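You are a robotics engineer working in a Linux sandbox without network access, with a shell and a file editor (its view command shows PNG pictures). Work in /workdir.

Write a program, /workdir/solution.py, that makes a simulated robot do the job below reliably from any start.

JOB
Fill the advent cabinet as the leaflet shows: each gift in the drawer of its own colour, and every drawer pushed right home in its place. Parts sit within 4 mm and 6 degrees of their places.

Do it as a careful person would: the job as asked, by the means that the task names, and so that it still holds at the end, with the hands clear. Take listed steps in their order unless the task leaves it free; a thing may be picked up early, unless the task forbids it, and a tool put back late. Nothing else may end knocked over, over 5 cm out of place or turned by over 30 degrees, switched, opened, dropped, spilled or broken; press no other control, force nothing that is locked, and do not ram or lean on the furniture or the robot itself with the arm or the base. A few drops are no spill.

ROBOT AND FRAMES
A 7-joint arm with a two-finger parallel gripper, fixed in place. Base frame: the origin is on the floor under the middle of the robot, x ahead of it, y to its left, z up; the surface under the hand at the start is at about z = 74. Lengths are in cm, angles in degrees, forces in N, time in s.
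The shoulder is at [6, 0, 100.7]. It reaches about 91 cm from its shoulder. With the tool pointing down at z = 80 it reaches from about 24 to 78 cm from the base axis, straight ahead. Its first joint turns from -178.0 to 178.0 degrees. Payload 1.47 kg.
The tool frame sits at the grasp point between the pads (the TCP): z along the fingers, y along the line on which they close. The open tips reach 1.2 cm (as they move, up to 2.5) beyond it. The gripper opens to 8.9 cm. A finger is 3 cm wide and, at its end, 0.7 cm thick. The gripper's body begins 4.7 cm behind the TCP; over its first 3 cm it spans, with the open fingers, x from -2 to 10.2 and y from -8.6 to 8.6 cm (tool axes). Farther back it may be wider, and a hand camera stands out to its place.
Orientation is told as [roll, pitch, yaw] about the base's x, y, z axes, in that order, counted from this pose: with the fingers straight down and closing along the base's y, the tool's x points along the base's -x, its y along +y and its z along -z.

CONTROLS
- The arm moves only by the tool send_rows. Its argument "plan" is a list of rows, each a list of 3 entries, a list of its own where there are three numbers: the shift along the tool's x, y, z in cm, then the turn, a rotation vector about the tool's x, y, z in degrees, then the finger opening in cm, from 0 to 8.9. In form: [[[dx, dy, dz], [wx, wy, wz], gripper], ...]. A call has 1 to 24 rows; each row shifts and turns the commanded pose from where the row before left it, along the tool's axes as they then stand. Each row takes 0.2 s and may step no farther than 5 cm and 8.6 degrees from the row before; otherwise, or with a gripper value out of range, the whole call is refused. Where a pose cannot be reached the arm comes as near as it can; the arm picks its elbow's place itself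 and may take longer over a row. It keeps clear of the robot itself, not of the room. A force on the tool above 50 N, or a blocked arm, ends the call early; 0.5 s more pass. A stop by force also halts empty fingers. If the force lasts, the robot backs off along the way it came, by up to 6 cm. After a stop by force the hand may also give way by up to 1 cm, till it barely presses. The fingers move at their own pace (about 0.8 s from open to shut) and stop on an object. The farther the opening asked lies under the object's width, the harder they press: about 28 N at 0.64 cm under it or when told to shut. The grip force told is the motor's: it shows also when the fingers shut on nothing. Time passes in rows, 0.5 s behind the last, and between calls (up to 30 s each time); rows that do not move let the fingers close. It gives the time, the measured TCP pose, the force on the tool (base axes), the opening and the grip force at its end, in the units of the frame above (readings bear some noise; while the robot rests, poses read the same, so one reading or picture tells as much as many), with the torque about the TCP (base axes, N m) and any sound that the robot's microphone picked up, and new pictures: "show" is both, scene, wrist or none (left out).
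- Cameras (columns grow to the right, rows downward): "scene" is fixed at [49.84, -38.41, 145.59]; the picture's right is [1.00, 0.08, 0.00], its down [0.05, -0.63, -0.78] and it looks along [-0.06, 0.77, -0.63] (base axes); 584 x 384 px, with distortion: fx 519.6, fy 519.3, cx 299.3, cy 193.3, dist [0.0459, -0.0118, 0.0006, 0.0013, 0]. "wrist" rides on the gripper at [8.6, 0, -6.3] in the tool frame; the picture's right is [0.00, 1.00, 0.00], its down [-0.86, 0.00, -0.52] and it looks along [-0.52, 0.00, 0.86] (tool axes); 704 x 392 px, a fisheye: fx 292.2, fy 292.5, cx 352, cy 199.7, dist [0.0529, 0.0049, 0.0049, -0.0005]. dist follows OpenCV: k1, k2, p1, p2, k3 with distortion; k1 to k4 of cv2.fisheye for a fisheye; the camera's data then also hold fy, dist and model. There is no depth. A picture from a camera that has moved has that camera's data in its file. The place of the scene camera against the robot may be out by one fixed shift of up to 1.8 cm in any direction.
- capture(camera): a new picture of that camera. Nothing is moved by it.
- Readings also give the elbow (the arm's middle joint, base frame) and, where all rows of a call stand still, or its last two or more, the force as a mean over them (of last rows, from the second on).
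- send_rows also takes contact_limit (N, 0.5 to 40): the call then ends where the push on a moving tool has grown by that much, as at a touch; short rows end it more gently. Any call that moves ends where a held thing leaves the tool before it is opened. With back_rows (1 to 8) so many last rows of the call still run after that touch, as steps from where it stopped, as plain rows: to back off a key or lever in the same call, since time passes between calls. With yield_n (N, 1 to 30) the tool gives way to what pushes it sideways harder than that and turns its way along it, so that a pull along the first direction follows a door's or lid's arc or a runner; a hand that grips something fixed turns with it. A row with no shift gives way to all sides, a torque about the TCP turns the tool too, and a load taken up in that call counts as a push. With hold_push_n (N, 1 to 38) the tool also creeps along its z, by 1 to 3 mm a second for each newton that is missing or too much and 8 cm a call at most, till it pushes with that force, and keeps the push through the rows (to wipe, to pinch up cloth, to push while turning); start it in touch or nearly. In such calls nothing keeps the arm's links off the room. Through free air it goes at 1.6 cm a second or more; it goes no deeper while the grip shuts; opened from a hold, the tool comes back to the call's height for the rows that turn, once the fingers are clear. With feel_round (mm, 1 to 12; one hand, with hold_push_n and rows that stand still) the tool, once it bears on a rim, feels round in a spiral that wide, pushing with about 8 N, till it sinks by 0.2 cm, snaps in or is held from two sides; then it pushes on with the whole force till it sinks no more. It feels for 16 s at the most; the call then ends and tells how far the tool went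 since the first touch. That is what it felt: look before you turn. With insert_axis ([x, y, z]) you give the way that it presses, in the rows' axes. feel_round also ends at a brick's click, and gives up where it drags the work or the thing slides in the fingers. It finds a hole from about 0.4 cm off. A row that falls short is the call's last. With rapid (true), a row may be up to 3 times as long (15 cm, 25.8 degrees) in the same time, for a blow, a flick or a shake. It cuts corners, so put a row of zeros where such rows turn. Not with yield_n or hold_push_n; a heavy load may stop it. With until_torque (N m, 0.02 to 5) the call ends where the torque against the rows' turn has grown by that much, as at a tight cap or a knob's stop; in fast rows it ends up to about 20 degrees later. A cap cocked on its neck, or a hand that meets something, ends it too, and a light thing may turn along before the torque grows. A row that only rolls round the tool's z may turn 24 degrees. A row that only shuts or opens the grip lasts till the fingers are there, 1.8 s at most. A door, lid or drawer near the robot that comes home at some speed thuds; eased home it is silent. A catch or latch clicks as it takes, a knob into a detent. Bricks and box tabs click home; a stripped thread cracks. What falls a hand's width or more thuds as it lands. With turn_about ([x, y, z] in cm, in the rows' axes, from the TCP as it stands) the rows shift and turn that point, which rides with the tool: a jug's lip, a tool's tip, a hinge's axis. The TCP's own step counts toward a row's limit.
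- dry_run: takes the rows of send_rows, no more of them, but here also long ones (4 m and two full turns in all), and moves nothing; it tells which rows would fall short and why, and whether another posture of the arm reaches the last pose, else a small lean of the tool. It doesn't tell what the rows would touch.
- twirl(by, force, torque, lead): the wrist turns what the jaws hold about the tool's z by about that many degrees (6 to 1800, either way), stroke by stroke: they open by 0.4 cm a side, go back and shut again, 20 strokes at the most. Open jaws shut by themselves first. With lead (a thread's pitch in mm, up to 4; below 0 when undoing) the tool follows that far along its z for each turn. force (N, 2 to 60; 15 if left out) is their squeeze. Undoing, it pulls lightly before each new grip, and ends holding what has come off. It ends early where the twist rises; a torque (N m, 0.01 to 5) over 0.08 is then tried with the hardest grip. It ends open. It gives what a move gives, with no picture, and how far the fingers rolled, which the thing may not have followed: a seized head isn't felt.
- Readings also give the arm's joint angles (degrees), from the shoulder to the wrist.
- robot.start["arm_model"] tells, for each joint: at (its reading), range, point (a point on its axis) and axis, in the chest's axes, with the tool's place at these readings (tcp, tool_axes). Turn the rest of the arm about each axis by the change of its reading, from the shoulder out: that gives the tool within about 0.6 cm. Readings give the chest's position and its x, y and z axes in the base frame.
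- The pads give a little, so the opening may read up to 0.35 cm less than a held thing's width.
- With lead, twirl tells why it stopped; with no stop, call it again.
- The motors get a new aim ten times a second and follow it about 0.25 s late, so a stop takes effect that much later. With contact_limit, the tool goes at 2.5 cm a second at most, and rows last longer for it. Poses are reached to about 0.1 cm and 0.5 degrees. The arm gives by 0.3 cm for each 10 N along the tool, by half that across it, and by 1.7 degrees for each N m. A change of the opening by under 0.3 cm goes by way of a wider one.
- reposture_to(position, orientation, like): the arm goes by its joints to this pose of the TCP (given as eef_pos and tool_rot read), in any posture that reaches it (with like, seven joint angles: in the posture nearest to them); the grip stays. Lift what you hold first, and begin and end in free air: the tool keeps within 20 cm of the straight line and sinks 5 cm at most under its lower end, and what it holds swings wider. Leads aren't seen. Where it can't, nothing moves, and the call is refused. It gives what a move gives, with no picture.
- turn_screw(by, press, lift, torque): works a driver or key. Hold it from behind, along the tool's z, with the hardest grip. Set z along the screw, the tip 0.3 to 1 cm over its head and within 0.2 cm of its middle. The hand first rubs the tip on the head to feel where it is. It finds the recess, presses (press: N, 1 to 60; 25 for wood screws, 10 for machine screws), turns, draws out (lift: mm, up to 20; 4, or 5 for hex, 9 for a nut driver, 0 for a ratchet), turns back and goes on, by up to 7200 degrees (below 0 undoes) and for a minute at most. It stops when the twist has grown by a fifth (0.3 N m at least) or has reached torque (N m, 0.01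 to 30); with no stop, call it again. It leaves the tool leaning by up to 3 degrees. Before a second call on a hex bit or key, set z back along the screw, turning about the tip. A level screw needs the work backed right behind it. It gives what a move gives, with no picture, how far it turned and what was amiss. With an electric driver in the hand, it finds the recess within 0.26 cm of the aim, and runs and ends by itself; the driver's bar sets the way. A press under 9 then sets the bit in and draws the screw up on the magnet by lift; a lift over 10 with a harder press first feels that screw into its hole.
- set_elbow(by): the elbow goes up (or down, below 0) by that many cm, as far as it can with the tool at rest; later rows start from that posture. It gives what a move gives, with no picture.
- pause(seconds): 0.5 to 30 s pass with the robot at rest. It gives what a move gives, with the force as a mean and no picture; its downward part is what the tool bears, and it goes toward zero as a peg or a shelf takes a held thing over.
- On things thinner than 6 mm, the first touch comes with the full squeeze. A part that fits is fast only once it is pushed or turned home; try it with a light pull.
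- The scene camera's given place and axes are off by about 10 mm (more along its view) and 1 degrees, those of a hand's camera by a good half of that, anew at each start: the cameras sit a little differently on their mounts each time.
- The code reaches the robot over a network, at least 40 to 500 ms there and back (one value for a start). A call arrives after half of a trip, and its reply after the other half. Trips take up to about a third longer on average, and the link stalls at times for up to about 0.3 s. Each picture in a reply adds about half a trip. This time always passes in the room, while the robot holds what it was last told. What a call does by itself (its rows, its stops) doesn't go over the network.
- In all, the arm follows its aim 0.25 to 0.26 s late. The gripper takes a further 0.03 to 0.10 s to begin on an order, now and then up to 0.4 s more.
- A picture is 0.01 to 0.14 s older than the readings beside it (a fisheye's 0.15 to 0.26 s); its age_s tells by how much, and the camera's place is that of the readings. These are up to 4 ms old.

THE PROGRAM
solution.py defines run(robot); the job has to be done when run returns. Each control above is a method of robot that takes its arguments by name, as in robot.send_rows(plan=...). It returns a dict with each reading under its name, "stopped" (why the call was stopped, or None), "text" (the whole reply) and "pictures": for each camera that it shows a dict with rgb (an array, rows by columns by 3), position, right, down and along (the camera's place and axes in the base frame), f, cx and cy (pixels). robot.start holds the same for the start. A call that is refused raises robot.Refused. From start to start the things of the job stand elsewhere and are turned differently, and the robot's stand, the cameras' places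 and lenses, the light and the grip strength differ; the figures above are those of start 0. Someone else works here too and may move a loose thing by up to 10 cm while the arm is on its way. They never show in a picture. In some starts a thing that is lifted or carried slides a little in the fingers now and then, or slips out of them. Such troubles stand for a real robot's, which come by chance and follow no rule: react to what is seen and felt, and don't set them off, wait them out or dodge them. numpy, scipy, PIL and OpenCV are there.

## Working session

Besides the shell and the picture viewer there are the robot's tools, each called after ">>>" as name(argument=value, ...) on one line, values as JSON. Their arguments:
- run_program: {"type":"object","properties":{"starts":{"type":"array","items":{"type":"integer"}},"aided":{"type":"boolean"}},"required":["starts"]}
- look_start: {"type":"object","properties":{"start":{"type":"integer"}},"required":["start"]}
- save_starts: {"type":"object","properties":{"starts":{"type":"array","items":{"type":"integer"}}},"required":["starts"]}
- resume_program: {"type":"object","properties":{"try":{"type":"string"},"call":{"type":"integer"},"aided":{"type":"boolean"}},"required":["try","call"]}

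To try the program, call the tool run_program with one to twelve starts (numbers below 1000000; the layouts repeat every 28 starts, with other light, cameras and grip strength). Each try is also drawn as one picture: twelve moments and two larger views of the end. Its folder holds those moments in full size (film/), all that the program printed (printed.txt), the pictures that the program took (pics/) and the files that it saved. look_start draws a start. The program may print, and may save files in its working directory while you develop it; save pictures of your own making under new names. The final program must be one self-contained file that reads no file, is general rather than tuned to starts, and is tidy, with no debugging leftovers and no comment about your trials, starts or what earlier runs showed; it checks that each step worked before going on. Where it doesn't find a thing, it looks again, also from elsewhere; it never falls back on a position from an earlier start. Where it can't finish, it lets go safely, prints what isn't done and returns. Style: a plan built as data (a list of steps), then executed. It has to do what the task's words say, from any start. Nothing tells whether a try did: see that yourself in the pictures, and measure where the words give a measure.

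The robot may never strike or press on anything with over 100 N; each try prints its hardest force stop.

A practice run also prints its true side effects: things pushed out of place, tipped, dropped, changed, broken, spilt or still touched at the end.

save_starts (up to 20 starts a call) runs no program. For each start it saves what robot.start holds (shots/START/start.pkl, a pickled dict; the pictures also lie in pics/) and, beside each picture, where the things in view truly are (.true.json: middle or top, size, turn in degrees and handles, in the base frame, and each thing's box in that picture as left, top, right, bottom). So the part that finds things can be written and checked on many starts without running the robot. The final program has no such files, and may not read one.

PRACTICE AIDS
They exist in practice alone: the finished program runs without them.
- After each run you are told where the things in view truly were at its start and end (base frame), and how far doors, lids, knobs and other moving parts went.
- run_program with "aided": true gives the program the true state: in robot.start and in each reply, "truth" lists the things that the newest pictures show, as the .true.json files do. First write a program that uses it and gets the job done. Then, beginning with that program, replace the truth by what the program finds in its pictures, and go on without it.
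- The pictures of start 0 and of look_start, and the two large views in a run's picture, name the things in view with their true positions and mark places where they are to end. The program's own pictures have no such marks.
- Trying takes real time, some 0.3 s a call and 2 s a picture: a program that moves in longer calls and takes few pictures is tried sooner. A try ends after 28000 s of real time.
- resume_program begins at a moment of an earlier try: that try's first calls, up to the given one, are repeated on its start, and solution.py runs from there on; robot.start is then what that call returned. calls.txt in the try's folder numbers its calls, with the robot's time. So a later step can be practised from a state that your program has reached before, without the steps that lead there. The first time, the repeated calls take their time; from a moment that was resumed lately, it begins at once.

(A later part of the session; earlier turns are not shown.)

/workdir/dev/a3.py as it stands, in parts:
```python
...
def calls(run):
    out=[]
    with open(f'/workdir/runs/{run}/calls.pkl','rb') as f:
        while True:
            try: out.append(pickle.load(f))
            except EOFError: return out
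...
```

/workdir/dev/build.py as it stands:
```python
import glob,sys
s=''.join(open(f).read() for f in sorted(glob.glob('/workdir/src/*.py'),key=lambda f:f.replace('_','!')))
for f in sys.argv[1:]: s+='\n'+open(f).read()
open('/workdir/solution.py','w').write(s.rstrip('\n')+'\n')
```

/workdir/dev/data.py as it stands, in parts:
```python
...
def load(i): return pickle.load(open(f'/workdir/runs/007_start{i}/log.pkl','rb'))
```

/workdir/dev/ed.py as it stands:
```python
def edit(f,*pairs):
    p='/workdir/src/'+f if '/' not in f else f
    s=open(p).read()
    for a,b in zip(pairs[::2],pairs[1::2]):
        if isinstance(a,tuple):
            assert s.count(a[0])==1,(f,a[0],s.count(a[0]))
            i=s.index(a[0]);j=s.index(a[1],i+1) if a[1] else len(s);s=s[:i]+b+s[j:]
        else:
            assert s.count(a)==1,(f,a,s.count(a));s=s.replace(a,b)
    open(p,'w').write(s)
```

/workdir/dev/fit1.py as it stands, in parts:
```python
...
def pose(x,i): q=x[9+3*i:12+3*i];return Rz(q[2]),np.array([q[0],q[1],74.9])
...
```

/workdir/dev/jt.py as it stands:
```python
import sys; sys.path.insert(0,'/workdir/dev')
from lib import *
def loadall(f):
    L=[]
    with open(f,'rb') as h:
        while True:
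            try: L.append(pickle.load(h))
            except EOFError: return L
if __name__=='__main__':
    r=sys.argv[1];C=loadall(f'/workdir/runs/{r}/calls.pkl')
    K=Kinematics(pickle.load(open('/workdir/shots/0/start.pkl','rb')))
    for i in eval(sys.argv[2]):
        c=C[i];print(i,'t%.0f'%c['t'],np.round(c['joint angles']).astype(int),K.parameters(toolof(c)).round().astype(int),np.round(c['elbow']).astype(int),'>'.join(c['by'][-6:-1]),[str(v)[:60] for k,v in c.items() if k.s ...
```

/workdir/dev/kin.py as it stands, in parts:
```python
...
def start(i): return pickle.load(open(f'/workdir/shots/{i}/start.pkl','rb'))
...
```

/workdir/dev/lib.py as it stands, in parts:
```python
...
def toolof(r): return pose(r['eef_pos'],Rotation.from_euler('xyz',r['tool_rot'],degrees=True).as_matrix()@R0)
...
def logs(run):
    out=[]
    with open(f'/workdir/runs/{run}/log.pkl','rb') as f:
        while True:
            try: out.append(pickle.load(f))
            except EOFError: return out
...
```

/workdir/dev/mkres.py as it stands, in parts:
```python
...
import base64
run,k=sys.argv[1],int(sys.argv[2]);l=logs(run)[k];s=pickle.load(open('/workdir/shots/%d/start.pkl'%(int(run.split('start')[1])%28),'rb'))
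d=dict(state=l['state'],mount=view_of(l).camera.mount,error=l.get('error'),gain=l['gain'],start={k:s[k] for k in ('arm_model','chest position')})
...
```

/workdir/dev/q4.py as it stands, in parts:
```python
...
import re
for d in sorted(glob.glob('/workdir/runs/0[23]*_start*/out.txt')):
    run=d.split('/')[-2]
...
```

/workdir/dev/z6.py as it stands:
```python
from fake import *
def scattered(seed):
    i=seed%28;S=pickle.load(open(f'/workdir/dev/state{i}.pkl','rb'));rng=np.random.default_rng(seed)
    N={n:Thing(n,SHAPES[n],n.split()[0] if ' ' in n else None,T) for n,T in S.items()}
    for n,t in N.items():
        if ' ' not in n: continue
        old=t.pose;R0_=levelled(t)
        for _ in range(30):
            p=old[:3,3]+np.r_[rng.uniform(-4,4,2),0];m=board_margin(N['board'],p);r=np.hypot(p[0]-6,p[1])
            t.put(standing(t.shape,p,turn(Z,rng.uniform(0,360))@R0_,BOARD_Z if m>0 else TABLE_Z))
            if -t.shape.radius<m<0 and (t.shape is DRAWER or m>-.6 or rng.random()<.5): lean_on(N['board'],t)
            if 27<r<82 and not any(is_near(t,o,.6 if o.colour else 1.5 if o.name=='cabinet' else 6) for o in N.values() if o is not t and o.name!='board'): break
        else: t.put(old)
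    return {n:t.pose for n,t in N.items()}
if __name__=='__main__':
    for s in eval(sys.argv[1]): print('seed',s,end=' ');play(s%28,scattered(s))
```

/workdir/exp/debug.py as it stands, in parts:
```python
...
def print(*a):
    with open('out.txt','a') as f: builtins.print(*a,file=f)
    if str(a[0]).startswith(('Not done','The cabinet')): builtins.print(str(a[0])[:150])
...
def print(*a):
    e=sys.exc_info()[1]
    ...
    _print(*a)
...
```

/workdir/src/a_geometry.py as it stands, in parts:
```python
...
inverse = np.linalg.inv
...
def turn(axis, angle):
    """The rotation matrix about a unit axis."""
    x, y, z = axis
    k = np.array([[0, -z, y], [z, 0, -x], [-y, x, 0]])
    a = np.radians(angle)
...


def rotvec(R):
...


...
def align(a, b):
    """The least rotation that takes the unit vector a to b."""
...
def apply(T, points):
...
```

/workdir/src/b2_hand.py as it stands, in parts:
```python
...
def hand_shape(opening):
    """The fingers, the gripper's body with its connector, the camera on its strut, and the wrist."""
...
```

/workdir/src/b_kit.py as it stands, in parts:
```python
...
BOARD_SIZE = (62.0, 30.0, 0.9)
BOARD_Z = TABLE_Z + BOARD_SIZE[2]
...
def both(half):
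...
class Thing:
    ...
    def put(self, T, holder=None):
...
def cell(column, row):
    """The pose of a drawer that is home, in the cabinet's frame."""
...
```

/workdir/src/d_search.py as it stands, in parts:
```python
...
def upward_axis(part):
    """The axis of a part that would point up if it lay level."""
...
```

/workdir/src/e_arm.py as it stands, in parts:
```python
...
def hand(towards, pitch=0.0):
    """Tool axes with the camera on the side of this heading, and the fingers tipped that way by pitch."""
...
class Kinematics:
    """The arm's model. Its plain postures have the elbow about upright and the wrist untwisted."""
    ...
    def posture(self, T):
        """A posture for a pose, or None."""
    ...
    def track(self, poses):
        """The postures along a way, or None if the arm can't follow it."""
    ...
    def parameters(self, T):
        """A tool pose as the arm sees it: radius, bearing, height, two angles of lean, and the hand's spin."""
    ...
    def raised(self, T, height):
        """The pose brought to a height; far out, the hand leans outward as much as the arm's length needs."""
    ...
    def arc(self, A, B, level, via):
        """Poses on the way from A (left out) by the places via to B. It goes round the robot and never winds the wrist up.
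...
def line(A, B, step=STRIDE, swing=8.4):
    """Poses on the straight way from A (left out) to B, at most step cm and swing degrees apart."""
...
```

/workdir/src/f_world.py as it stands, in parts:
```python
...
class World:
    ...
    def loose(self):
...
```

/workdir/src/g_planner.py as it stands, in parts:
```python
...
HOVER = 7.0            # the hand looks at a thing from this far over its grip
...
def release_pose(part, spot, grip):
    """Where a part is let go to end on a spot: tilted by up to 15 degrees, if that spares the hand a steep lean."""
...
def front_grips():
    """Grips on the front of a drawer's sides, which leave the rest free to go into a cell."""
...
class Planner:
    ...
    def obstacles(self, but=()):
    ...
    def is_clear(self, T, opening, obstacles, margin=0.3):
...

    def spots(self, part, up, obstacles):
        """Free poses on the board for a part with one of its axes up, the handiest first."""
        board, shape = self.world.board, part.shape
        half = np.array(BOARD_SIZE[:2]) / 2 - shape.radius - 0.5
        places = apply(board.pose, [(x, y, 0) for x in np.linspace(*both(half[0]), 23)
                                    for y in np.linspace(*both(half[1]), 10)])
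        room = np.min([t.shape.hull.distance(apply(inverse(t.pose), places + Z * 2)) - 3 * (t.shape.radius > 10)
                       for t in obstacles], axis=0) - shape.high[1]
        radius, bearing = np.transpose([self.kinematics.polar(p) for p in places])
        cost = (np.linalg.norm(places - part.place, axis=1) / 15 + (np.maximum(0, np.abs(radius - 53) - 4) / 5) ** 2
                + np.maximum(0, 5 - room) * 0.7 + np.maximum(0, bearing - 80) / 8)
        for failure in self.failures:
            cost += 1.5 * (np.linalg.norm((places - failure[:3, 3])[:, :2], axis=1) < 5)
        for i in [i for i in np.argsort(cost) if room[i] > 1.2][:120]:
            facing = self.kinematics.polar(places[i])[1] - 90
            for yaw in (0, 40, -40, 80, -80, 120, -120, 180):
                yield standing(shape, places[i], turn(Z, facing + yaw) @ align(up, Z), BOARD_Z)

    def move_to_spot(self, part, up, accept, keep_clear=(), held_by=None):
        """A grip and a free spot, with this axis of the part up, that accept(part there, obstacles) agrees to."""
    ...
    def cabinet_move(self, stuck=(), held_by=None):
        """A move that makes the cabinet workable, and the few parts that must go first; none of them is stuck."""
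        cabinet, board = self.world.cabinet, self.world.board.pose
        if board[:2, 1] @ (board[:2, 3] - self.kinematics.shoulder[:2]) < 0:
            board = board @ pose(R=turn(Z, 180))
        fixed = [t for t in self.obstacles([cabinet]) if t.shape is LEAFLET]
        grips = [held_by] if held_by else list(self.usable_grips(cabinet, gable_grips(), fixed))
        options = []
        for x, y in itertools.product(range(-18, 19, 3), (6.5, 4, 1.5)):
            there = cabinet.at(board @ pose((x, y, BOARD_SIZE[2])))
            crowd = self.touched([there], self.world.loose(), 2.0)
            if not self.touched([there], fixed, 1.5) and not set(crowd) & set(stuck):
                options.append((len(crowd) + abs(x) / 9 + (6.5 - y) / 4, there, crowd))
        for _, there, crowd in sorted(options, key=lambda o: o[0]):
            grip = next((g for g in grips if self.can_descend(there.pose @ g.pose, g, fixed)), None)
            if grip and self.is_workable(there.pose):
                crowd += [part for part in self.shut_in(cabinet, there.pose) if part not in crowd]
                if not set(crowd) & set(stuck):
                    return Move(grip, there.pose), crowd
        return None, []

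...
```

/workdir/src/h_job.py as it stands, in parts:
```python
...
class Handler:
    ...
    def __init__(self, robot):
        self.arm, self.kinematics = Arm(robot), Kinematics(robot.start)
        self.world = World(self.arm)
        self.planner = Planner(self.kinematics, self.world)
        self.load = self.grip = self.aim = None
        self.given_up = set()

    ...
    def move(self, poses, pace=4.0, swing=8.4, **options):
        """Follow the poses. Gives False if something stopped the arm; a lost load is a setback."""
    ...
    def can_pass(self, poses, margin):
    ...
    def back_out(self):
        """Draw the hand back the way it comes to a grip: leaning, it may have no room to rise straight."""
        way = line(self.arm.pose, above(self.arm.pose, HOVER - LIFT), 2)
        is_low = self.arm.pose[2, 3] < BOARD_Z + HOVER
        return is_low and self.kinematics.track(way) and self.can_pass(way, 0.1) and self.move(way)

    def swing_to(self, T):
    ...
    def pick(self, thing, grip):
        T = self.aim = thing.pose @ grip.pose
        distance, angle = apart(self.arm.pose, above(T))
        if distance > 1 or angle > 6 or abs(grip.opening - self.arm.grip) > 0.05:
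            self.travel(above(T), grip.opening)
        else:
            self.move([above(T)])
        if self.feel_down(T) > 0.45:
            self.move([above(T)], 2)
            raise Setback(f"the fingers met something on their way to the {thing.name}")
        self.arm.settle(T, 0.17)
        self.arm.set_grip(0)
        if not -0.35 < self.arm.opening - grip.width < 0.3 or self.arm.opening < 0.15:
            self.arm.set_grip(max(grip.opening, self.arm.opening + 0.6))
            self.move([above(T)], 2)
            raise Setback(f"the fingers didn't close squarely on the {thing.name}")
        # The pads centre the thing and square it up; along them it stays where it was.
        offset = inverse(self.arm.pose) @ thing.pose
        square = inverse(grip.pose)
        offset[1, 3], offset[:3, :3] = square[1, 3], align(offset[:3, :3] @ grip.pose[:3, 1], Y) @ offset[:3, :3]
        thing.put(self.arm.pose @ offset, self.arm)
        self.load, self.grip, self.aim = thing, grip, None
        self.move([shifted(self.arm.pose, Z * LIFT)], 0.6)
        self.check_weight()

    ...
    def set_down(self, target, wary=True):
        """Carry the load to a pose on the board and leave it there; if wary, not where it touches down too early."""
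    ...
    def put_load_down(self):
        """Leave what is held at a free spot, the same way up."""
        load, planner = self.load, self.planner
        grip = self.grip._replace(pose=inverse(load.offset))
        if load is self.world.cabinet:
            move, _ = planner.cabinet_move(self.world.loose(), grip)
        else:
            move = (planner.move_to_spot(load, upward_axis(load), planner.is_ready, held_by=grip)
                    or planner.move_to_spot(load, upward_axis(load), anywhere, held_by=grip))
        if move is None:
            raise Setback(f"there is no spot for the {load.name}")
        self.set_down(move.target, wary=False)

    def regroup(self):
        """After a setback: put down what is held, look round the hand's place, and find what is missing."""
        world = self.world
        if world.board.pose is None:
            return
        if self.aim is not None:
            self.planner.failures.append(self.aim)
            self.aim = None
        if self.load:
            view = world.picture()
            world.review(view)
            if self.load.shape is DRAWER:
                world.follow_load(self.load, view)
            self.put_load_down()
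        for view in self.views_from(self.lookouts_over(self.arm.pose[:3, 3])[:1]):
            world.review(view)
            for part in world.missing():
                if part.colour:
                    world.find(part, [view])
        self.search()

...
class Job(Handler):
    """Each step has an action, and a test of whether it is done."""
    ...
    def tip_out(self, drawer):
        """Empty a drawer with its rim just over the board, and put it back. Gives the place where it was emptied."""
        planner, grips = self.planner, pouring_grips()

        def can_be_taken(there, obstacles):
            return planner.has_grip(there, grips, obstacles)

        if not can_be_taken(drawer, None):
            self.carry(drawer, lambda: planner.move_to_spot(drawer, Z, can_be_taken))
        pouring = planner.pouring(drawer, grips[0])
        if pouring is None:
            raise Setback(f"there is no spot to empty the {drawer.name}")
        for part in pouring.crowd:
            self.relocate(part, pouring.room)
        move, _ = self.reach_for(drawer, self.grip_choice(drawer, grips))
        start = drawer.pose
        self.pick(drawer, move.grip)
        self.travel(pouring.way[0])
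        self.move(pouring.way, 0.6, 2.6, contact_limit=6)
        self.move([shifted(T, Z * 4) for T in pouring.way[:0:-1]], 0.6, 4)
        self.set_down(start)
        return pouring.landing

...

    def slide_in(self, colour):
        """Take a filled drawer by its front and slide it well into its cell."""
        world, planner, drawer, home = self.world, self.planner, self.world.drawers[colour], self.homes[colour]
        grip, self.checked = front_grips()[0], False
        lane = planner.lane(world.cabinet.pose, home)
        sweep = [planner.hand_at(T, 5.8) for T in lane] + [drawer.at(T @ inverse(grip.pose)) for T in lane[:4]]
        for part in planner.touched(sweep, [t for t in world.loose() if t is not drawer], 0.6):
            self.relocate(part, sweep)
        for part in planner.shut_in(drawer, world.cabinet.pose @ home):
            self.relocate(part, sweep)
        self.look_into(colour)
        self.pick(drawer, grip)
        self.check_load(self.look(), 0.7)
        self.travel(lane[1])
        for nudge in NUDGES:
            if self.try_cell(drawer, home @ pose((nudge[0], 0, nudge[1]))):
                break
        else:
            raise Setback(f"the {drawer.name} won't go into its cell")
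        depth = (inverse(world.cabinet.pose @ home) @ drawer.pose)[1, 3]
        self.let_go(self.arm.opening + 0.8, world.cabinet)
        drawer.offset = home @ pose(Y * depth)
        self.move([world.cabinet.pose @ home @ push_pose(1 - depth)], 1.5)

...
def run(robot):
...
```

```bash
cd /workdir/dev; cat > sg.py <<'EOF'
from jt import *
import re
K=Kinematics(pickle.load(open('/workdir/shots/0/start.pkl','rb')))
rows=[]
for d in sorted(sum([glob.glob(f'/workdir/runs/{r}_start*') for r in sys.argv[1:]],[])):
    C=loadall(d+'/calls.pkl');out=open(d+'/out.txt').read()
    seats={int(m[0]):np.array([float(x) for x in m[1].split()]) for m in re.findall(r'c(\d+)\] seat \w+ gift \[([^\]]*)\]',out)}
    i=0
    while i<len(C):
        by=C[i]['by']
        if 'slide_in' in by and by[by.index('slide_in')+1]=='travel':
            j=i
            while 'slide_in' in C[j+1]['by'] and C[j+1]['by'][C[j+1]['by'].index('slide_in')+1]=='travel': j+=1
            A,B=toolof(C[i-1]),toolof(C[j]);h=max(toolof(c)[2,3] for c in C[i-1:j]) 
            way=[A]+line(A,K.raised(A,h))+K.arc(K.raised(A,h),K.raised(B,h),True,[])+line(K.raised(B,h),B)
            way=[T for a,b in zip(way,way[1:]) for T in line(a,b,1.6,2.6)]
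            q=[K.posture(T) for T in way];m=min(abs(x[5]) for x in q if x is not None)
            s0=[k for k in seats if k<i];s1=[k for k in seats if j<k<=j+2]
            slid=np.linalg.norm(seats[s1[0]]-seats[max(s0)]) if s1 else -1
            qe=np.array(C[j]['joint angles']);p=K.posture(B)
            rows.append((m,d[-12:],i,K.parameters(A)[[0,5]].round(),K.parameters(B)[[0,2,5]].round(),round(slid,2),qe.round().astype(int),None if p is None else int(p[5])))
            i=j
        i+=1
rows.sort(key=lambda r:r[0])
print(len(rows))
for r in rows:
    if r[0]<9 or r[5]>.25 or abs(r[6][2])>35: print('%.0f'%r[0],*r[1:])
EOF
OMP_NUM_THREADS=1 python sg.py 040 032 | cut -c1-150
```

```text
199
0 032_start114 175 [48. 43.] [ 47.  86. -18.] 0.09 [-24  -8  86 150 -26   2  44] 8
0 032_start130 130 [48. 43.] [ 51.  86. -35.] 0.72 [116   8 -35 136 -46  19  79] 21
0 /040_start43 291 [ 60. 122.] [ 57.  86. -24.] 0.04 [134  33 -60 126  43  15   0] 15
0 032_start130 57 [48. 43.] [ 54.  86. -40.] 0.12 [134  17 -47 130 -28  19  70] 25
0 /040_start45 201 [47. 43.] [ 59.  86. -29.] 0.09 [131  33 -55 121  27  16  17] 20
0 040_start143 475 [38. 49.] [ 46.  82. -24.] 0.09 [ 70  18  20 132 104 -27 -69] 10
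0 032_start132 527 [49. 43.] [ 48.  82. -11.] 0.03 [102  13 -37 148  28  -7  -6] 1
0 /040_start46 516 [53. 43.] [ 48.  86. -30.] 0.28 [-17 -14  94 146 -21   8  55] 17
0 032_start125 224 [61. 94.] [ 53.  86. -18.] 0.15 [ 84  21 -60 137  29   6   2] 10
0 040_start145 513 [55. 42.] [50. 82. -8.] 0.18 [ 43  21  25 125 109 -20 -96] -1
0 /040_start48 522 [45. 75.] [47. 82. -5.] 0.04 [ 49  14  14 134 106 -13 -92] -9
0 032_start128 510 [46. 43.] [ 43.  82. -24.] 0.04 [ 93  13  -3 140 103 -21 -63] 9
0 040_start145 293 [47. 43.] [50. 86. -8.] 0.04 [121  13 -61 142  41   3 -22] 2
0 032_start127 72 [64. 58.] [ 54.  86. -13.] 0.03 [117  18 -53 136  32   5  -7] 7
0 032_start131 52 [58. 51.] [ 48.  86. -30.] 0.07 [124   3 -50 142 -53  15  80] 17
0 /040_start43 557 [56. 90.] [ 48.  82. -10.] 0.08 [ 99  14 -31 143  67  -6 -42] 0
0 032_start130 493 [46. 43.] [ 48.  82. -30.] 0.03 [ 96  22  -5 122 126 -25 -84] 14
0 032_start147 385 [54. 43.] [ 42.  82. -21.] 0.03 [-24 -15  96 160   1  -8  31] 7
0 040_start134 246 [ 47. -44.] [42. 86.  2.] 0.28 [ 77  -9 -45 158 -44  -1  30] -2
0 /040_start46 686 [48. 43.] [ 51.  82. -35.] 0.03 [126  17 -46 137 -43   9  80] 18
0 032_start114 492 [48. 43.] [ 46.  82. -12.] 0.07 [109  13 -37 144  81  -6 -53] 1
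0 032_start131 513 [46. 43.] [ 44.  82. -18.] 0.03 [ 61  12  23 142  94 -23 -62] 6
0 040_start137 372 [45. 43.] [ 50.  82. -21.] 0.07 [ 66  24  19 121 113 -27 -85] 8
0 /040_start48 275 [49. 43.] [47. 86.  2.] 0.07 [ 74   0 -28 151  20  -2 -18] -1
0 040_start134 172 [ 49. -18.] [42. 86. -5.] 0.03 [ 74  -9 -34 156 -59   3  53] -1
0 032_start132 358 [49. 44.] [47. 86.  2.] 0.03 [ 66   0 -20 151  14  -1 -14] -1
0 /040_start38 131 [43. 44.] [47. 86.  8.] 0.0 [ 52   0  -9 149  44   1 -45] 1
0 /040_start46 171 [48. 43.] [ 51.  86. -34.] 0.79 [132  10 -50 137 -40  16  75] 21
0 040_start137 415 [ 68. 100.] [ 49.  82. -16.] 0.15 [113  16 -46 148   8  -6  17] 4
0 /040_start46 55 [48. 43.] [ 54.  86. -39.] 0.12 [140  18 -52 131 -23  18  67] 25
0 /040_start48 198 [56. 21.] [47. 86. -5.] 0.03 [140   5 -87 152  16  -2  -6] 0
0 032_start147 96 [52. 42.] [ 44.  86. -26.] 0.09 [103  11 -14 128 135 -26 -97] 14
0 040_start143 244 [49. 42.] [ 44.  86. -18.] 0.07 [ -3 -14  73 156  15   1  14] 7
0 032_start129 241 [43. 43.] [ 49.  86. -17.] 0.08 [143  13 -76 147  10   2  15] 7
0 032_start132 418 [ 50. 127.] [ 49.  82. -17.] 0.24 [113  17 -44 146  14  -6  13] 5
0 032_start126 449 [56. 42.] [ 49.  82. -16.] 0.06 [ 75  19   2 127 116 -18 -89] 5
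0 /040_start43 179 [45. 43.] [ 62.  86. -33.] 0.06 [134  41 -56 113  31  22  20] 25
0 /040_start47 51 [59. 50.] [ 49.  86. -30.] 0.11 [112   4 -37 141 -54  16  81] 17
0 032_start131 276 [45. 43.] [ 42.  86. -11.] 0.03 [  74    4   -5  134  140  -18 -120] 1
0 032_start147 171 [33. 51.] [ 42.  86. -21.] 0.18 [ 126    9  -49  131  152  -20 -120] 9
0 032_start130 423 [48. 42.] [ 51.  82. -35.] 0.08 [123  16 -43 137 -46  10  83] 17
0 032_start132 124 [41. 43.] [ 48.  86. -11.] 0.79 [ 47   2   4 146 -46   4  51] 3
0 /040_start46 752 [46. 43.] [ 48.  82. -30.] 0.08 [102  23 -11 121 131 -24 -89] 14
0 032_start131 206 [49. 43.] [ 44.  86. -18.] 0.06 [ -2 -15  73 157  15   1  15] 7
0 /040_start45 142 [47. 42.] [ 62.  86. -33.] 0.09 [128  35 -50 114  18  19  29] 24
0 032_start126 289 [40. 43.] [ 52.  82. -27.] 0.21 [141  35 -58 134  57   8  -7] 13
0 /040_start42 261 [ 58. 107.] [ 47.  86. -10.] 0.03 [ -1   2  49 146 -58   4  59] 2
0 /040_start47 150 [46. 43.] [ 46.  86. -24.] 1.08 [126  -3 -59 146 -62  16  80] 13
0 032_start128 595 [46. 43.] [ 41.  82. -17.] 0.08 [-24 -12  95 162  11 -10  17] 4
0 032_start127 421 [56. 42.] [53. 82. -9.] 0.04 [ 81  17 -22 140  27  -5 -10] -1
0 /040_start46 140 [48. 43.] [ 51.  86. -35.] 0.6 [135  10 -54 137 -37  16  73] 21
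0 040_start137 268 [ 52. -42.] [47. 86. -4.] 0.19 [ 58  -1 -15 151 -34  -1  32] -1
0 /040_start48 373 [49. 42.] [ 49.  82. -17.] 0.03 [117  18 -45 145  33  -4  -2] 5
0 040_start145 237 [64. 69.] [ 51.  86. -14.] 0.15 [117  11 -56 143  -2   2  20] 6
0 /040_start46 257 [48. 43.] [ 51.  86. -35.] 0.0 [115   7 -34 137 -48  18  81] 20
0 /040_start38 313 [52. 42.] [47. 82.  1.] 0.04 [ 13  13  44 143  76 -14 -70] -11
0 /040_start42 197 [ 55. 108.] [ 48.  86. -16.] 0.12 [143  11 -78 148   1   1  21] 7
0 /040_start48 457 [49. 43.] [ 48.  82. -12.] 0.04 [100  12 -35 149  29  -8  -7] 1
0 032_start147 243 [47. 43.] [ 41.  86. -13.] 0.04 [ 11 -17  61 161  41   1 -11] 3
0 040_start145 405 [47. 43.] [ 53.  82. -20.] 0.12 [124  29 -50 134  56   4 -17] 7
0 032_start128 438 [48. 43.] [ 46.  82. -30.] 0.07 [155  21 -71 152   6  -1  38] 14
0 032_start130 185 [48. 43.] [ 51.  86. -35.] 0.12 [120   8 -38 137 -46  18  80] 21
0 032_start130 545 [ 51. 134.] [ 45.  82. -24.] 0.11 [ 60  18  30 135 100 -28 -66] 9
0 /040_start42 429 [53. 43.] [ 49.  82. -16.] 0.06 [ 79  19  -3 125 123 -17 -96] 4
0 /040_start46 576 [ 66. 105.] [ 45.  86. -24.] 0.03 [-10 -19  88 153  21   4  16] 11
0 032_start114 240 [49. 42.] [ 45.  86. -11.] 0.04 [ 38  -2  12 150 -55   3  59] 3
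0 040_start145 450 [47. 34.] [ 51.  82. -14.] 0.04 [ 56  23  19 121 113 -22 -93] 3
0 032_start132 223 [41. 43.] [ 48.  86. -10.] 0.09 [ 43   2   8 146 -48   4  52] 3
0 /040_start42 314 [42. 43.] [ 52.  82. -27.] 0.12 [133  28 -52 137  30   3  14] 13
0 032_start129 302 [43. 43.] [ 48.  86. -11.] 0.07 [ 39   1  11 147 -48   4  52] 3
0 032_start127 523 [46. 42.] [52. 82.  4.] 0.04 [ 49  16   0 136  61  -3 -57] -5
0 032_start126 176 [ 55. 108.] [ 49.  86. -16.] 0.13 [ 55   3   2 143 -58   8  68] 7
0 032_start132 569 [45. 74.] [47. 82. -4.] 0.07 [ 49  14  15 134 106 -13 -93] -4
0 032_start125 502 [46. 43.] [ 51.  82. -11.] 0.24 [ 10  23  16 120 116 -20 -98] 1
0 /040_start46 226 [48. 43.] [ 51.  86. -35.] 0.58 [125   8 -44 137 -45  17  79] 21
0 /040_start42 366 [53. 43.] [ 50.  82. -22.] 0.0 [127  22 -50 142  30  -2   7] 9
0 032_start127 148 [45. 43.] [52. 86. -8.] 0.09 [100  12 -43 140  22   2  -6] 3
0 032_start127 215 [45. 43.] [52. 86. -2.] 0.06 [ 80   8 -30 142  21   1 -13] 0
0 032_start130 301 [ 66. 105.] [ 45.  86. -24.] 0.09 [ -8 -20  88 152  29   4  10] 11
0 032_start114 289 [56. 84.] [45. 86. -5.] 0.06 [ 10  -5  42 157   5  -3   2] -2
0 032_start132 277 [56. 21.] [47. 86. -4.] 0.06 [114   1 -68 151 -24  -1  25] 0
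0 /040_start43 407 [51. 43.] [ 62.  82. -33.] 0.0 [134  48 -54 112  45  20  12] 21
0 040_start137 66 [42. 44.] [ 50.  86. -22.] 0.04 [144  18 -71 143  16   5  17] 11
0 040_start143 308 [ 58. -42.] [ 43.  86. -11.] 0.07 [ 96  -9 -47 153 -70   8  69] 1
0 032_start127 341 [44. 44.] [ 54.  82. -14.] 0.07 [ 99  21 -34 136  33  -2  -7] 3
0 /040_start48 143 [41. 43.] [ 48.  86. -11.] 0.08 [ 55   2  -5 146 -48   4  52] 3
0 032_start132 194 [39. 47.] [ 48.  86. -11.] 0.28 [ 42   2   8 146 -50   4  54] 3
0 032_start133 126 [53. 39.] [42. 86.  8.] 0.0 [ 50 -10  41 155  68   5 -64] 0
0 /040_start38 63 [ 55. -42.] [47. 86.  1.] 0.07 [  84   13  -53  128 -130  -21  126] -1
0 040_start137 197 [46. 42.] [ 47.  86. -10.] 0.04 [142  12 -78 149  38   0 -16] 2
0 040_start137 458 [  54. -158.] [ 48.  82. -10.] 0.03 [ 102   22  -59  133 -103  -17  112] 0
0 032_start125 165 [42. 44.] [ 55.  86. -23.] 0.12 [ 93  30 -64 131  45  12  -4] 13
0 032_start128 308 [40. 43.] [ 42.  86. -16.] 0.04 [ 109    5  -32  135  138  -20 -111] 5
0 040_start145 177 [ 51. 135.] [ 53.  86. -20.] 0.21 [133  22 -62 137  31   7   2] 11
0 032_start126 137 [43. 43.] [ 50.  86. -22.] 0.15 [ 62  20  23 117 124 -31 -98] 12
1 /040_start48 339 [ 50. 127.] [ 49.  82. -17.] 0.27 [113  16 -47 147   8  -6  17] 5
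1 040_start134 426 [49. 43.] [42. 82. -5.] 0.03 [-35 -30  99 149 101  16 -70] -13
1 032_start128 191 [39. 43.] [ 46.  86. -30.] 0.03 [ -4 -22  88 150  16   8  28] 17
1 032_start129 161 [43. 43.] [ 51.  86. -23.] 0.11 [146  21 -72 141  28   8   9] 12
1 040_start145 95 [45. 42.] [ 55.  86. -24.] 0.06 [138  28 -62 132  35  12   5] 15
1 /040_start46 816 [ 51. 134.] [ 45.  82. -23.] 0.12 [ 59  18  31 134 100 -29 -67] 10
1 /040_start42 145 [43. 43.] [ 50.  86. -22.] 0.03 [150  28 -74 140  51  11 -10] 11
1 /040_start45 259 [54. 42.] [ 57.  86. -24.] 0.03 [134  34 -61 126  44  15  -1] 15
1 040_start145 352 [44. 26.] [ 55.  82. -25.] 0.04 [  77   32    8  104  130  -29 -100] 12
1 032_start126 384 [52. 46.] [ 50.  82. -23.] 0.04 [130  24 -51 141  40  -1   0] 9
1 /040_start43 239 [45. 43.] [ 59.  86. -29.] 0.07 [132  34 -56 121  29  16  16] 20
1 /040_start38 356 [ 63. -59.] [47. 82.  7.] 0.07 [  8   9  22 151 -28  -9  13] 0
1 032_start133 296 [55. 42.] [41. 82.  1.] 0.04 [ 102    5   -3  141  135   -6 -127] -13
1 032_start147 511 [ 57. -43.] [39. 82. -6.] 0.07 [  84    0  -46  149 -119   -3  114] -14
1 /040_start42 483 [51. 43.] [47. 82. -9.] 0.12 [ 67  15   3 133 108 -13 -88] 0
1 032_start129 556 [44. 42.] [ 62.  82. -34.] 0.0 [133  47 -54 112  42  19  14] 21
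1 /040_start45 380 [43. 43.] [ 62.  81. -33.] 0.12 [133  49 -54 112  45  19  13] 21
1 032_start127 477 [ 54. -44.] [52. 82. -3.] 0.03 [ 37  16   2 136 -60  -3  54] -6
1 040_start134 127 [36. 19.] [ 43.  86. -12.] 0.21 [  62    5    9  133  137  -19 -116] 2
1 032_start147 285 [59. 28.] [39. 86. -6.] 0.07 [ 35 -15  17 167   0  -2   8] -1
1 032_start126 511 [51. 43.] [ 47.  81. -10.] 0.22 [ 30  19  43 137  88 -24 -71] 1
1 040_start137 307 [47. 43.] [47. 86. -3.] 0.03 [140   5 -85 151  30  -1 -19] -1
1 040_start137 537 [51. 44.] [47. 82. -3.] 0.06 [  54   14    6  130  129  -11 -118] -10
2 032_start147 449 [ 46. 131.] [ 41.  82. -13.] 0.06 [-25  -8  94 163  24 -12   2] 2
2 032_start131 137 [45. 42.] [ 46.  86. -25.] 0.03 [  97   13  -12  125  137  -25 -102] 13
2 032_start114 566 [54. 42.] [45. 82. -4.] 0.04 [  64   11   -2  135  126  -10 -112] -11
2 040_start134 386 [ 58. -43.] [ 43.  82. -13.] 0.04 [ 64   4 -17 147 -96   1  99] 2
2 032_start127 265 [ 60. 122.] [52. 86.  4.] 0.07 [ 63   8 -18 140  33   3 -31] 1
2 040_start143 604 [46. 43.] [ 43.  82. -11.] 0.15 [106  12 -34 139 124  -9 -98] 1
2 032_start131 456 [45. 44.] [ 46.  82. -25.] 0.0 [ 110   19  -26  126  139  -17 -101] 10
2 032_start126 237 [ 58. 107.] [ 47.  86. -10.] 0.04 [ 39   1   9 147 -54   2  57] 2
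3 /040_start38 417 [ 48. 147.] [48. 82. 13.] 0.04 [ 21  11  18 140  80   0 -86] 2
3 032_start133 81 [46. 43.] [41. 86.  1.] 0.09 [ 79 -10  18 160  44  -1 -36] -2
3 /040_start38 213 [47. 43.] [48. 86. 14.] 0.0 [ 53   2 -17 145  54   6 -62] 5
3 /040_start43 121 [57. 43.] [ 65.  86. -37.] 0.07 [133  45 -54 104  29  27  27] 29
4 032_start133 424 [45. 43.] [43. 82. 16.] 0.04 [  70    3   12  147   95    3 -102] 4
4 032_start132 644 [43. 44.] [47. 82.  2.] 0.11 [  24   15   31  132  115  -12 -111] -9
4 040_start143 553 [52. 73.] [ 44.  82. -18.] 0.04 [-42 -14 102 154 -37  -8  57] 5
4 /040_start48 573 [43. 43.] [47. 82.  2.] 0.07 [  29   14   26  133  114  -10 -109] -10
4 040_start134 320 [43. 43.] [ 44.  82. -19.] 0.04 [-39 -14 112 156  17  -7  14] 6
4 032_start147 333 [36. 20.] [ 44.  82. -27.] 0.03 [-26 -19 103 155  -9  -4  46] 11
5 032_start128 246 [46. 43.] [ 43.  86. -24.] 0.11 [ 82   8   6 132 128 -26 -94] 11
5 040_start134 479 [54. 43.] [42. 82.  2.] 0.04 [  39    6   13  139  134   -7 -128] -13
5 032_start125 280 [  61. -123.] [ 52.  86. -12.] 0.12 [ 36   7 -26 140 -32   4  42] 6
5 032_start131 373 [49. 43.] [ 48.  82. -30.] 0.03 [ 50  11  24 138 -77  18 100] 14
5 040_start137 109 [ 40. -69.] [ 48.  86. -17.] 0.03 [ 48   3  10 143 -56   8  67] 7
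5 032_start133 358 [45. 43.] [42. 82.  9.] 0.03 [  67    4   25  146  110   -3 -109] -15
5 032_start132 456 [51. 43.] [ 49.  82. -17.] 0.04 [ 40  12  16 138 -78   9  87] 5
5 032_start131 574 [46. 42.] [ 42.  82. -11.] 0.15 [ 107   12  -38  137  141   -8 -116] None
6 032_start133 172 [68. 79.] [43. 86. 15.] 0.04 [ 36  -9  44 152  68  12 -72] 5
6 /040_start48 85 [  58. -146.] [ 49.  86. -17.] 0.08 [ 64   4  -5 142 -51   8  63] 8
6 032_start114 398 [ 64. -35.] [ 47.  82. -18.] 0.04 [120  14 -61 147 -48  -5  66] 6
6 032_start132 72 [  58. -146.] [ 49.  86. -17.] 0.08 [ 86   4 -28 142 -48   7  60] 8
7 032_start125 455 [61. 67.] [ 53.  82. -18.] 0.07 [ 19  16  -6 132 -67   6  79] 6
7 040_start134 80 [ 55. -42.] [ 44.  86. -19.] 0.06 [ 80  -4 -20 150 -61  10  73] 8
7 /040_start38 477 [49. 43.] [50. 82. 20.] 0.04 [ 19  12  11 138  71   6 -86] 7
8 032_start124 378 [43. 44.] [43. 82. 21.] 0.03 [  27    2    2  148   87    8 -101] 7
8 /040_start38 268 [54. 43.] [50. 86. 20.] 0.03 [ 29   4  -1 141  56  10 -71] 10
8 032_start124 107 [44. 43.] [43. 86. 22.] 0.07 [ 18  -7   9 153  62  12 -77] 10
9 032_start147 220 [ 58. -97.] [ 40.  84. -22.] -1 [169  30 -95 158  69   9 -20] 8
10 032_start128 374 [46. 43.] [ 49.  82. -35.] 0.08 [-30 -22 115 144 -14   4  59] 18
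10 040_start143 376 [43. 43.] [ 48.  82. -30.] 0.07 [-36 -22 117 146  -2   0  43] 14
22 /040_start49 260 [45. 43.] [56. 86. 43.] 0.07 [ 82  22 -43 120  65  40 -96] 29
```

```bash
cd /workdir/dev; cat > rs.py <<'EOF'
from jt import *
class R: pass
def restore(run,n):
    L=loadall(f'/workdir/runs/{run}/log.pkl')[n]
    r=R();r.start=pickle.load(open('/workdir/shots/%d/start.pkl'%(int(run.split('start')[1])%28),'rb'))
    J=Job(r);w=J.world;J.arm.pose=L['tool'];J.arm.opening=L['opening'];N={t.name:t for t in w.things};N['arm']=J.arm
    w.camera.mount=L['mount'];w.camera.gain=L['gain']
    for t in w.things:
        T,h=L['state'][t.name]
        if T is not None:
            t.put(T,N[h] if h else None)
            if h=='arm': J.load=t
    return J,L
EOF
cat > /tmp/d3.py <<'EOF'
import sys; sys.path.insert(0,'/workdir/dev')
from rs import *
J,L=restore('040_start47',38);P=J.planner;d=J.load;g=front_grips()[0];print(inverse(g.pose)[:3,3],d.offset[:3,3],rotvec(d.offset[:3,:3]@g.pose[:3,:3]))
g2=g._replace(pose=inverse(d.offset))
s=next(P.spots(d,Z,P.obstacles([d])))
for gg in (g,g2):
    T=release_pose(d,s,gg)@gg.pose;print(apply(T,hand_shape(4.8).corners)[:,2].min()-BOARD_Z,P.is_clear(T,4.8,[]))
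print(upward_axis(d))
print(P.move_to_spot(d,Z,P.is_ready,held_by=g) is not None)
J,L=restore('040_start143',65);print(J.kinematics.parameters(J.arm.pose),L['tag'])
EOF
python /tmp/d3.py; python jt.py 040_start143 'range(402,414)' | cut -c1-200;  python jt.py 040_start137 'range(470,480)' | cut -c1-200
```

```text
[ 2.36 -0.    2.9 ] [2.55 0.41 2.72] [-0.  -0.2 -0. ]
0.4000000000000057 True
0.13189746386419188 False
[0. 0. 1.]
True
[ 42.06  78.38  99.03   0.18 -24.9    0.42] run>regroup>views_from
402 t821 [ 53  14  24 137  -2  25 -41] [46 79 79  5 -5 40] [ 11  11 128] carry>set_down>feel_down>move>follow 
403 t823 [ 53  14  24 137  -2  25 -42] [45 79 79  5 -5 40] [ 11  11 128] carry>set_down>let_go>set_grip>rest 
404 t824 [ 50   3  27 136   6  37 -47] [45 79 86  5 -5 40] [  8   6 130] relocate>carry>set_down>move>follow 
405 t828 [ 49 -30  28 147  25  37 -19] [ 42  78  99   0 -25   0] [ -3  -7 128] views_from>travel>take_way>move>follow 
406 t830 [ 49 -30  28 147  25  37 -19] [ 42  78  99   0 -25   0] [ -3  -7 128] views_from>travel>take_way>set_grip>rest 
407 t831 [ 49 -30  28 147  25  37 -19] [ 42  78  99   0 -25   0] [ -3  -7 128] run>regroup>views_from>picture>rest 
408 t832 [ 61 -28  17 148  15  35 -11] [ 42  78  99   0 -25   0] [  0  -8 129] make_ready>relocate>carry>reach_for>travel ['row 1']
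409 t833 [ 60 -28  17 148  15  35 -11] [ 42  78  99   0 -25   0] [  0  -7 129] views_from>travel>take_way>move>follow 
410 t834 [ 60 -28  17 148  15  35 -11] [ 42  78  99   0 -25   0] [  0  -7 129] run>regroup>views_from>picture>rest 
411 t836 [ 60 -28  17 148  15  35 -11] [ 42  78  99   0 -25   0] [  0  -7 129] reach_for>travel>take_way>set_grip>rest 
412 t840 [ 70   0  24 139   0  41 -41] [41 94 84  0  0 41] [  6   5 130] reach_for>travel>take_way>move>follow 
413 t841 [ 70   0  24 139   0  40 -41] [41 94 84  0  0 41] [  6   5 130] reach_for>inspect>look>picture>rest 
470 t962 [  97   38  -59  116 -105  -29  122] [ 54  54  82  -5 -30  -8] [  8  21 122] run>run>push_home>move>follow 
471 t965 [  96   39  -59  114 -105  -30  124] [ 55  54  82  -4 -30  -8] [  8  21 122] run>run>push_home>move>follow 
472 t966 [ 103   23  -61  132 -105  -18  115] [ 48  55  82  -5 -29 -10] [  7  14 127] run>run>push_home>move>follow 
473 t967 [ 103   24  -61  132 -105  -19  116] [ 48  55  82  -5 -29  -9] [  7  15 126] push_home>see_drawers>look>picture>rest 
474 t969 [ 103   24  -61  132 -105  -19  116] [ 48  55  82  -5 -29  -9] [  7  15 126] make_ready>relocate>carry>reach_for>travel ['row 1']
475 t972 [  93   77 -101   94  -94  -88  176] [ 52  47  91  -3 -15 -46] [ 10  29 109] reach_for>travel>take_way>move>follow ['row 13 (row 13: joint 7 at its end (1 is at the shoulder); s']
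476 t975 [119  72 -90 132 -76 -64 113] [ 48  55  82  -5 -29  -9] [ -3  27 110] reach_for>travel>take_way>move>follow 
477 t977 [ 119   60 -112  111 -105  -76  133] [ 48  55 102  -5 -30  -9] [ -1  24 117] travel>take_way>straighten>move>follow 
478 t981 [ 55 -19   1 139  -9  31  17] [ 48  55 102  -5 -30  -9] [  3  -4 130] reach_for>travel>take_way>straighten>swing_to 
479 t983 [ 60 -27  -4 148  -4  34   3] [ 42  55  99   0 -25   0] [  2  -7 129] views_from>travel>take_way>move>follow 
```

```bash
cd /workdir/dev; cat > /tmp/e1.py <<'EOF'
import sys; sys.path.insert(0,'/workdir/dev')
from ed import edit
edit('g_planner.py',
'''    def spots(self, part, up, obstacles):
        """Free poses on the board for a part with one of its axes up, the handiest first."""
        board, shape = self.world.board, part.shape
        half = np.array(BOARD_SIZE[:2]) / 2 - shape.radius - 0.5
        places = apply(board.pose, [(x, y, 0) for x in np.linspace(*both(half[0]), 23)
                                    for y in np.linspace(*both(half[1]), 10)])
''',
'''    def board_pose(self):
        """The board's pose, with its y axis away from the robot."""
        T = self.world.board.pose
        return T if T[:2, 1] @ (T[:2, 3] - self.kinematics.shoulder[:2]) > 0 else T @ pose(R=turn(Z, 180))

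    def spots(self, part, up, obstacles):
        """Free poses on the board for a part with one of its axes up, the handiest first.

        They are turned to the same side of the arm as the board, which spares the wrist a swing on the way to a cell.
        """
        board, shape = self.board_pose(), part.shape
        side = np.copysign(1, self.kinematics.parameters(board @ pose(R=hand(90)))[5])
        half = np.array(BOARD_SIZE[:2]) / 2 - shape.radius - 0.5
        places = apply(board, [(x, y, 0) for x in np.linspace(*both(half[0]), 23)
                               for y in np.linspace(*both(half[1]), 10)])
''',
'''turn(Z, facing + yaw) @ align(up, Z)''','''turn(Z, facing + side * yaw) @ align(up, Z)''',
'''        cabinet, board = self.world.cabinet, self.world.board.pose
        if board[:2, 1] @ (board[:2, 3] - self.kinematics.shoulder[:2]) < 0:
            board = board @ pose(R=turn(Z, 180))
''','''        cabinet, board = self.world.cabinet, self.board_pose()
''')
edit('h_job.py',
'''        self.load = self.grip = self.aim = None
''','''        self.load = self.grip = self.taken_from = self.aim = None
''',
'''        is_low = self.arm.pose[2, 3] < BOARD_Z + HOVER
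        return is_low and self.kinematics.track(way) and self.can_pass(way, 0.1) and self.move(way)
''','''        return self.arm.pose[2, 3] < BOARD_Z + 2 * HOVER and self.can_pass(way, 0.1) and self.move(way)
''',
'''        thing.put(self.arm.pose @ offset, self.arm)
        self.load, self.grip, self.aim = thing, grip, None
''','''        self.load, self.grip, self.taken_from, self.aim = thing, grip, thing.pose, None
        thing.put(self.arm.pose @ offset, self.arm)
''',
('''        """Leave what is held at a free spot, the same way up."""''','''    def regroup(self):'''),
'''        """Leave what is held at a free spot, the same way up; failing that, where it was taken from."""
        load, planner = self.load, self.planner
        grips = [self.grip._replace(pose=inverse(load.offset)), self.grip]
        if load is self.world.cabinet:
            moves = (planner.cabinet_move(self.world.loose(), grip)[0] for grip in grips)
        else:
            moves = (planner.move_to_spot(load, upward_axis(load), accept, held_by=grip)
                     for grip in grips for accept in (planner.is_ready, anywhere))
        self.set_down(next((move.target for move in moves if move), self.taken_from), wary=False)

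''',
'''        start = drawer.pose
        self.pick(drawer, move.grip)
''','''        self.pick(drawer, move.grip)
''',
'''        self.set_down(start)
''','''        self.set_down(self.taken_from)
''')
EOF
python /tmp/e1.py; grep -n "def put" -A12 ../src/a_geometry.py ../src/b_kit.py | head -40; grep -n "def pose" -B1 -A8 ../src/a_geometry.py ../src/b_kit.py | head -60
```

```text
../src/b_kit.py:140:    def put(self, T, holder=None):
../src/b_kit.py-141-        self.holder = holder
../src/b_kit.py-142-        self.pose = T
../src/b_kit.py-143-
../src/b_kit.py-144-    def lose(self):
../src/b_kit.py-145-        """Mark the thing as missing, and add its place to those where it has been lost."""
../src/b_kit.py-146-        if self.pose is not None:
../src/b_kit.py-147-            self.lost_at.append(self.place)
../src/b_kit.py-148-        self.put(None)
../src/b_kit.py-149-
../src/b_kit.py-150-
../src/b_kit.py-151-def standing(shape, place, R, floor):
../src/b_kit.py-152-    """The pose in which a shape, turned by R, stands on a floor."""
../src/a_geometry.py-58-
../src/a_geometry.py:59:def pose(t=(0, 0, 0), R=np.eye(3)):
../src/a_geometry.py-60-    T = np.eye(4)
../src/a_geometry.py-61-    T[:3, :3], T[:3, 3] = R, t
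../src/a_geometry.py-62-    return T
../src/a_geometry.py-63-
../src/a_geometry.py-64-
../src/a_geometry.py-65-def apply(T, points):
../src/a_geometry.py-66-    return np.asarray(points, float) @ T[:3, :3].T + T[:3, 3]
../src/a_geometry.py-67-
--
../src/b_kit.py-104-    @property
../src/b_kit.py:105:    def pose(self):
../src/b_kit.py-106-        if self.holder is None:
../src/b_kit.py-107-            return self.offset
../src/b_kit.py-108-        return None if self.holder.pose is None else self.holder.pose @ self.offset
../src/b_kit.py-109-
../src/b_kit.py-110-    @pose.setter
../src/b_kit.py:111:    def pose(self, T):
../src/b_kit.py-112-        self.offset = T if self.holder is None else inverse(self.holder.pose) @ T
../src/b_kit.py-113-
../src/b_kit.py-114-    @property
../src/b_kit.py-115-    def place(self):
../src/b_kit.py-116-        return self.pose[:3, 3]
../src/b_kit.py-117-
../src/b_kit.py-118-    @property
../src/b_kit.py-119-    def tilt(self):
```

```bash
cd /workdir/dev; (OMP_NUM_THREADS=1 timeout 570 python -u fake.py 'range(28)' > /tmp/f1.txt 2>&1 &) ; OMP_NUM_THREADS=1 timeout 570 python -u z6.py 'range(58,88)' > /tmp/f2.txt 2>&1; cat > sm.sh <<'EOF'
for f in "$@"; do echo $f $(grep -c "is filled" $f) filled; grep -v "is filled.*short 0 .*{}" $f | cut -c1-260; grep -o "| t [0-9]*" $f | awk '{s+=$3} END {print "mean t",s/NR}'; done
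EOF
bash sm.sh /tmp/f1.txt /tmp/f2.txt
```

```text
/tmp/f1.txt 28 filled
mean t 907.429
/tmp/f2.txt 29 filled
seed 75       nogrip pink gift [30. 56.] z 75.4 tilt 24 margin -1.2 leaf [-20.29 -38.69   1.36] cab [ 10.58 -22.3    0.44] [4, 4, 4, 0]
19 Not done: put the yellow gift into its drawer; centre the yellow gift; slide the yellow drawer into its cell; push the yellow drawer home; put the pin | t 1006 calls 521 pics 142 rep 1 cpu 62 H [743, 126, 0, 0, 177] short 0 [] extra 9 {"the pink gift can't 
mean t 919.633
```

```bash
cd /workdir; python dev/build.py exp/debug.py
```

```text
(no output)
```

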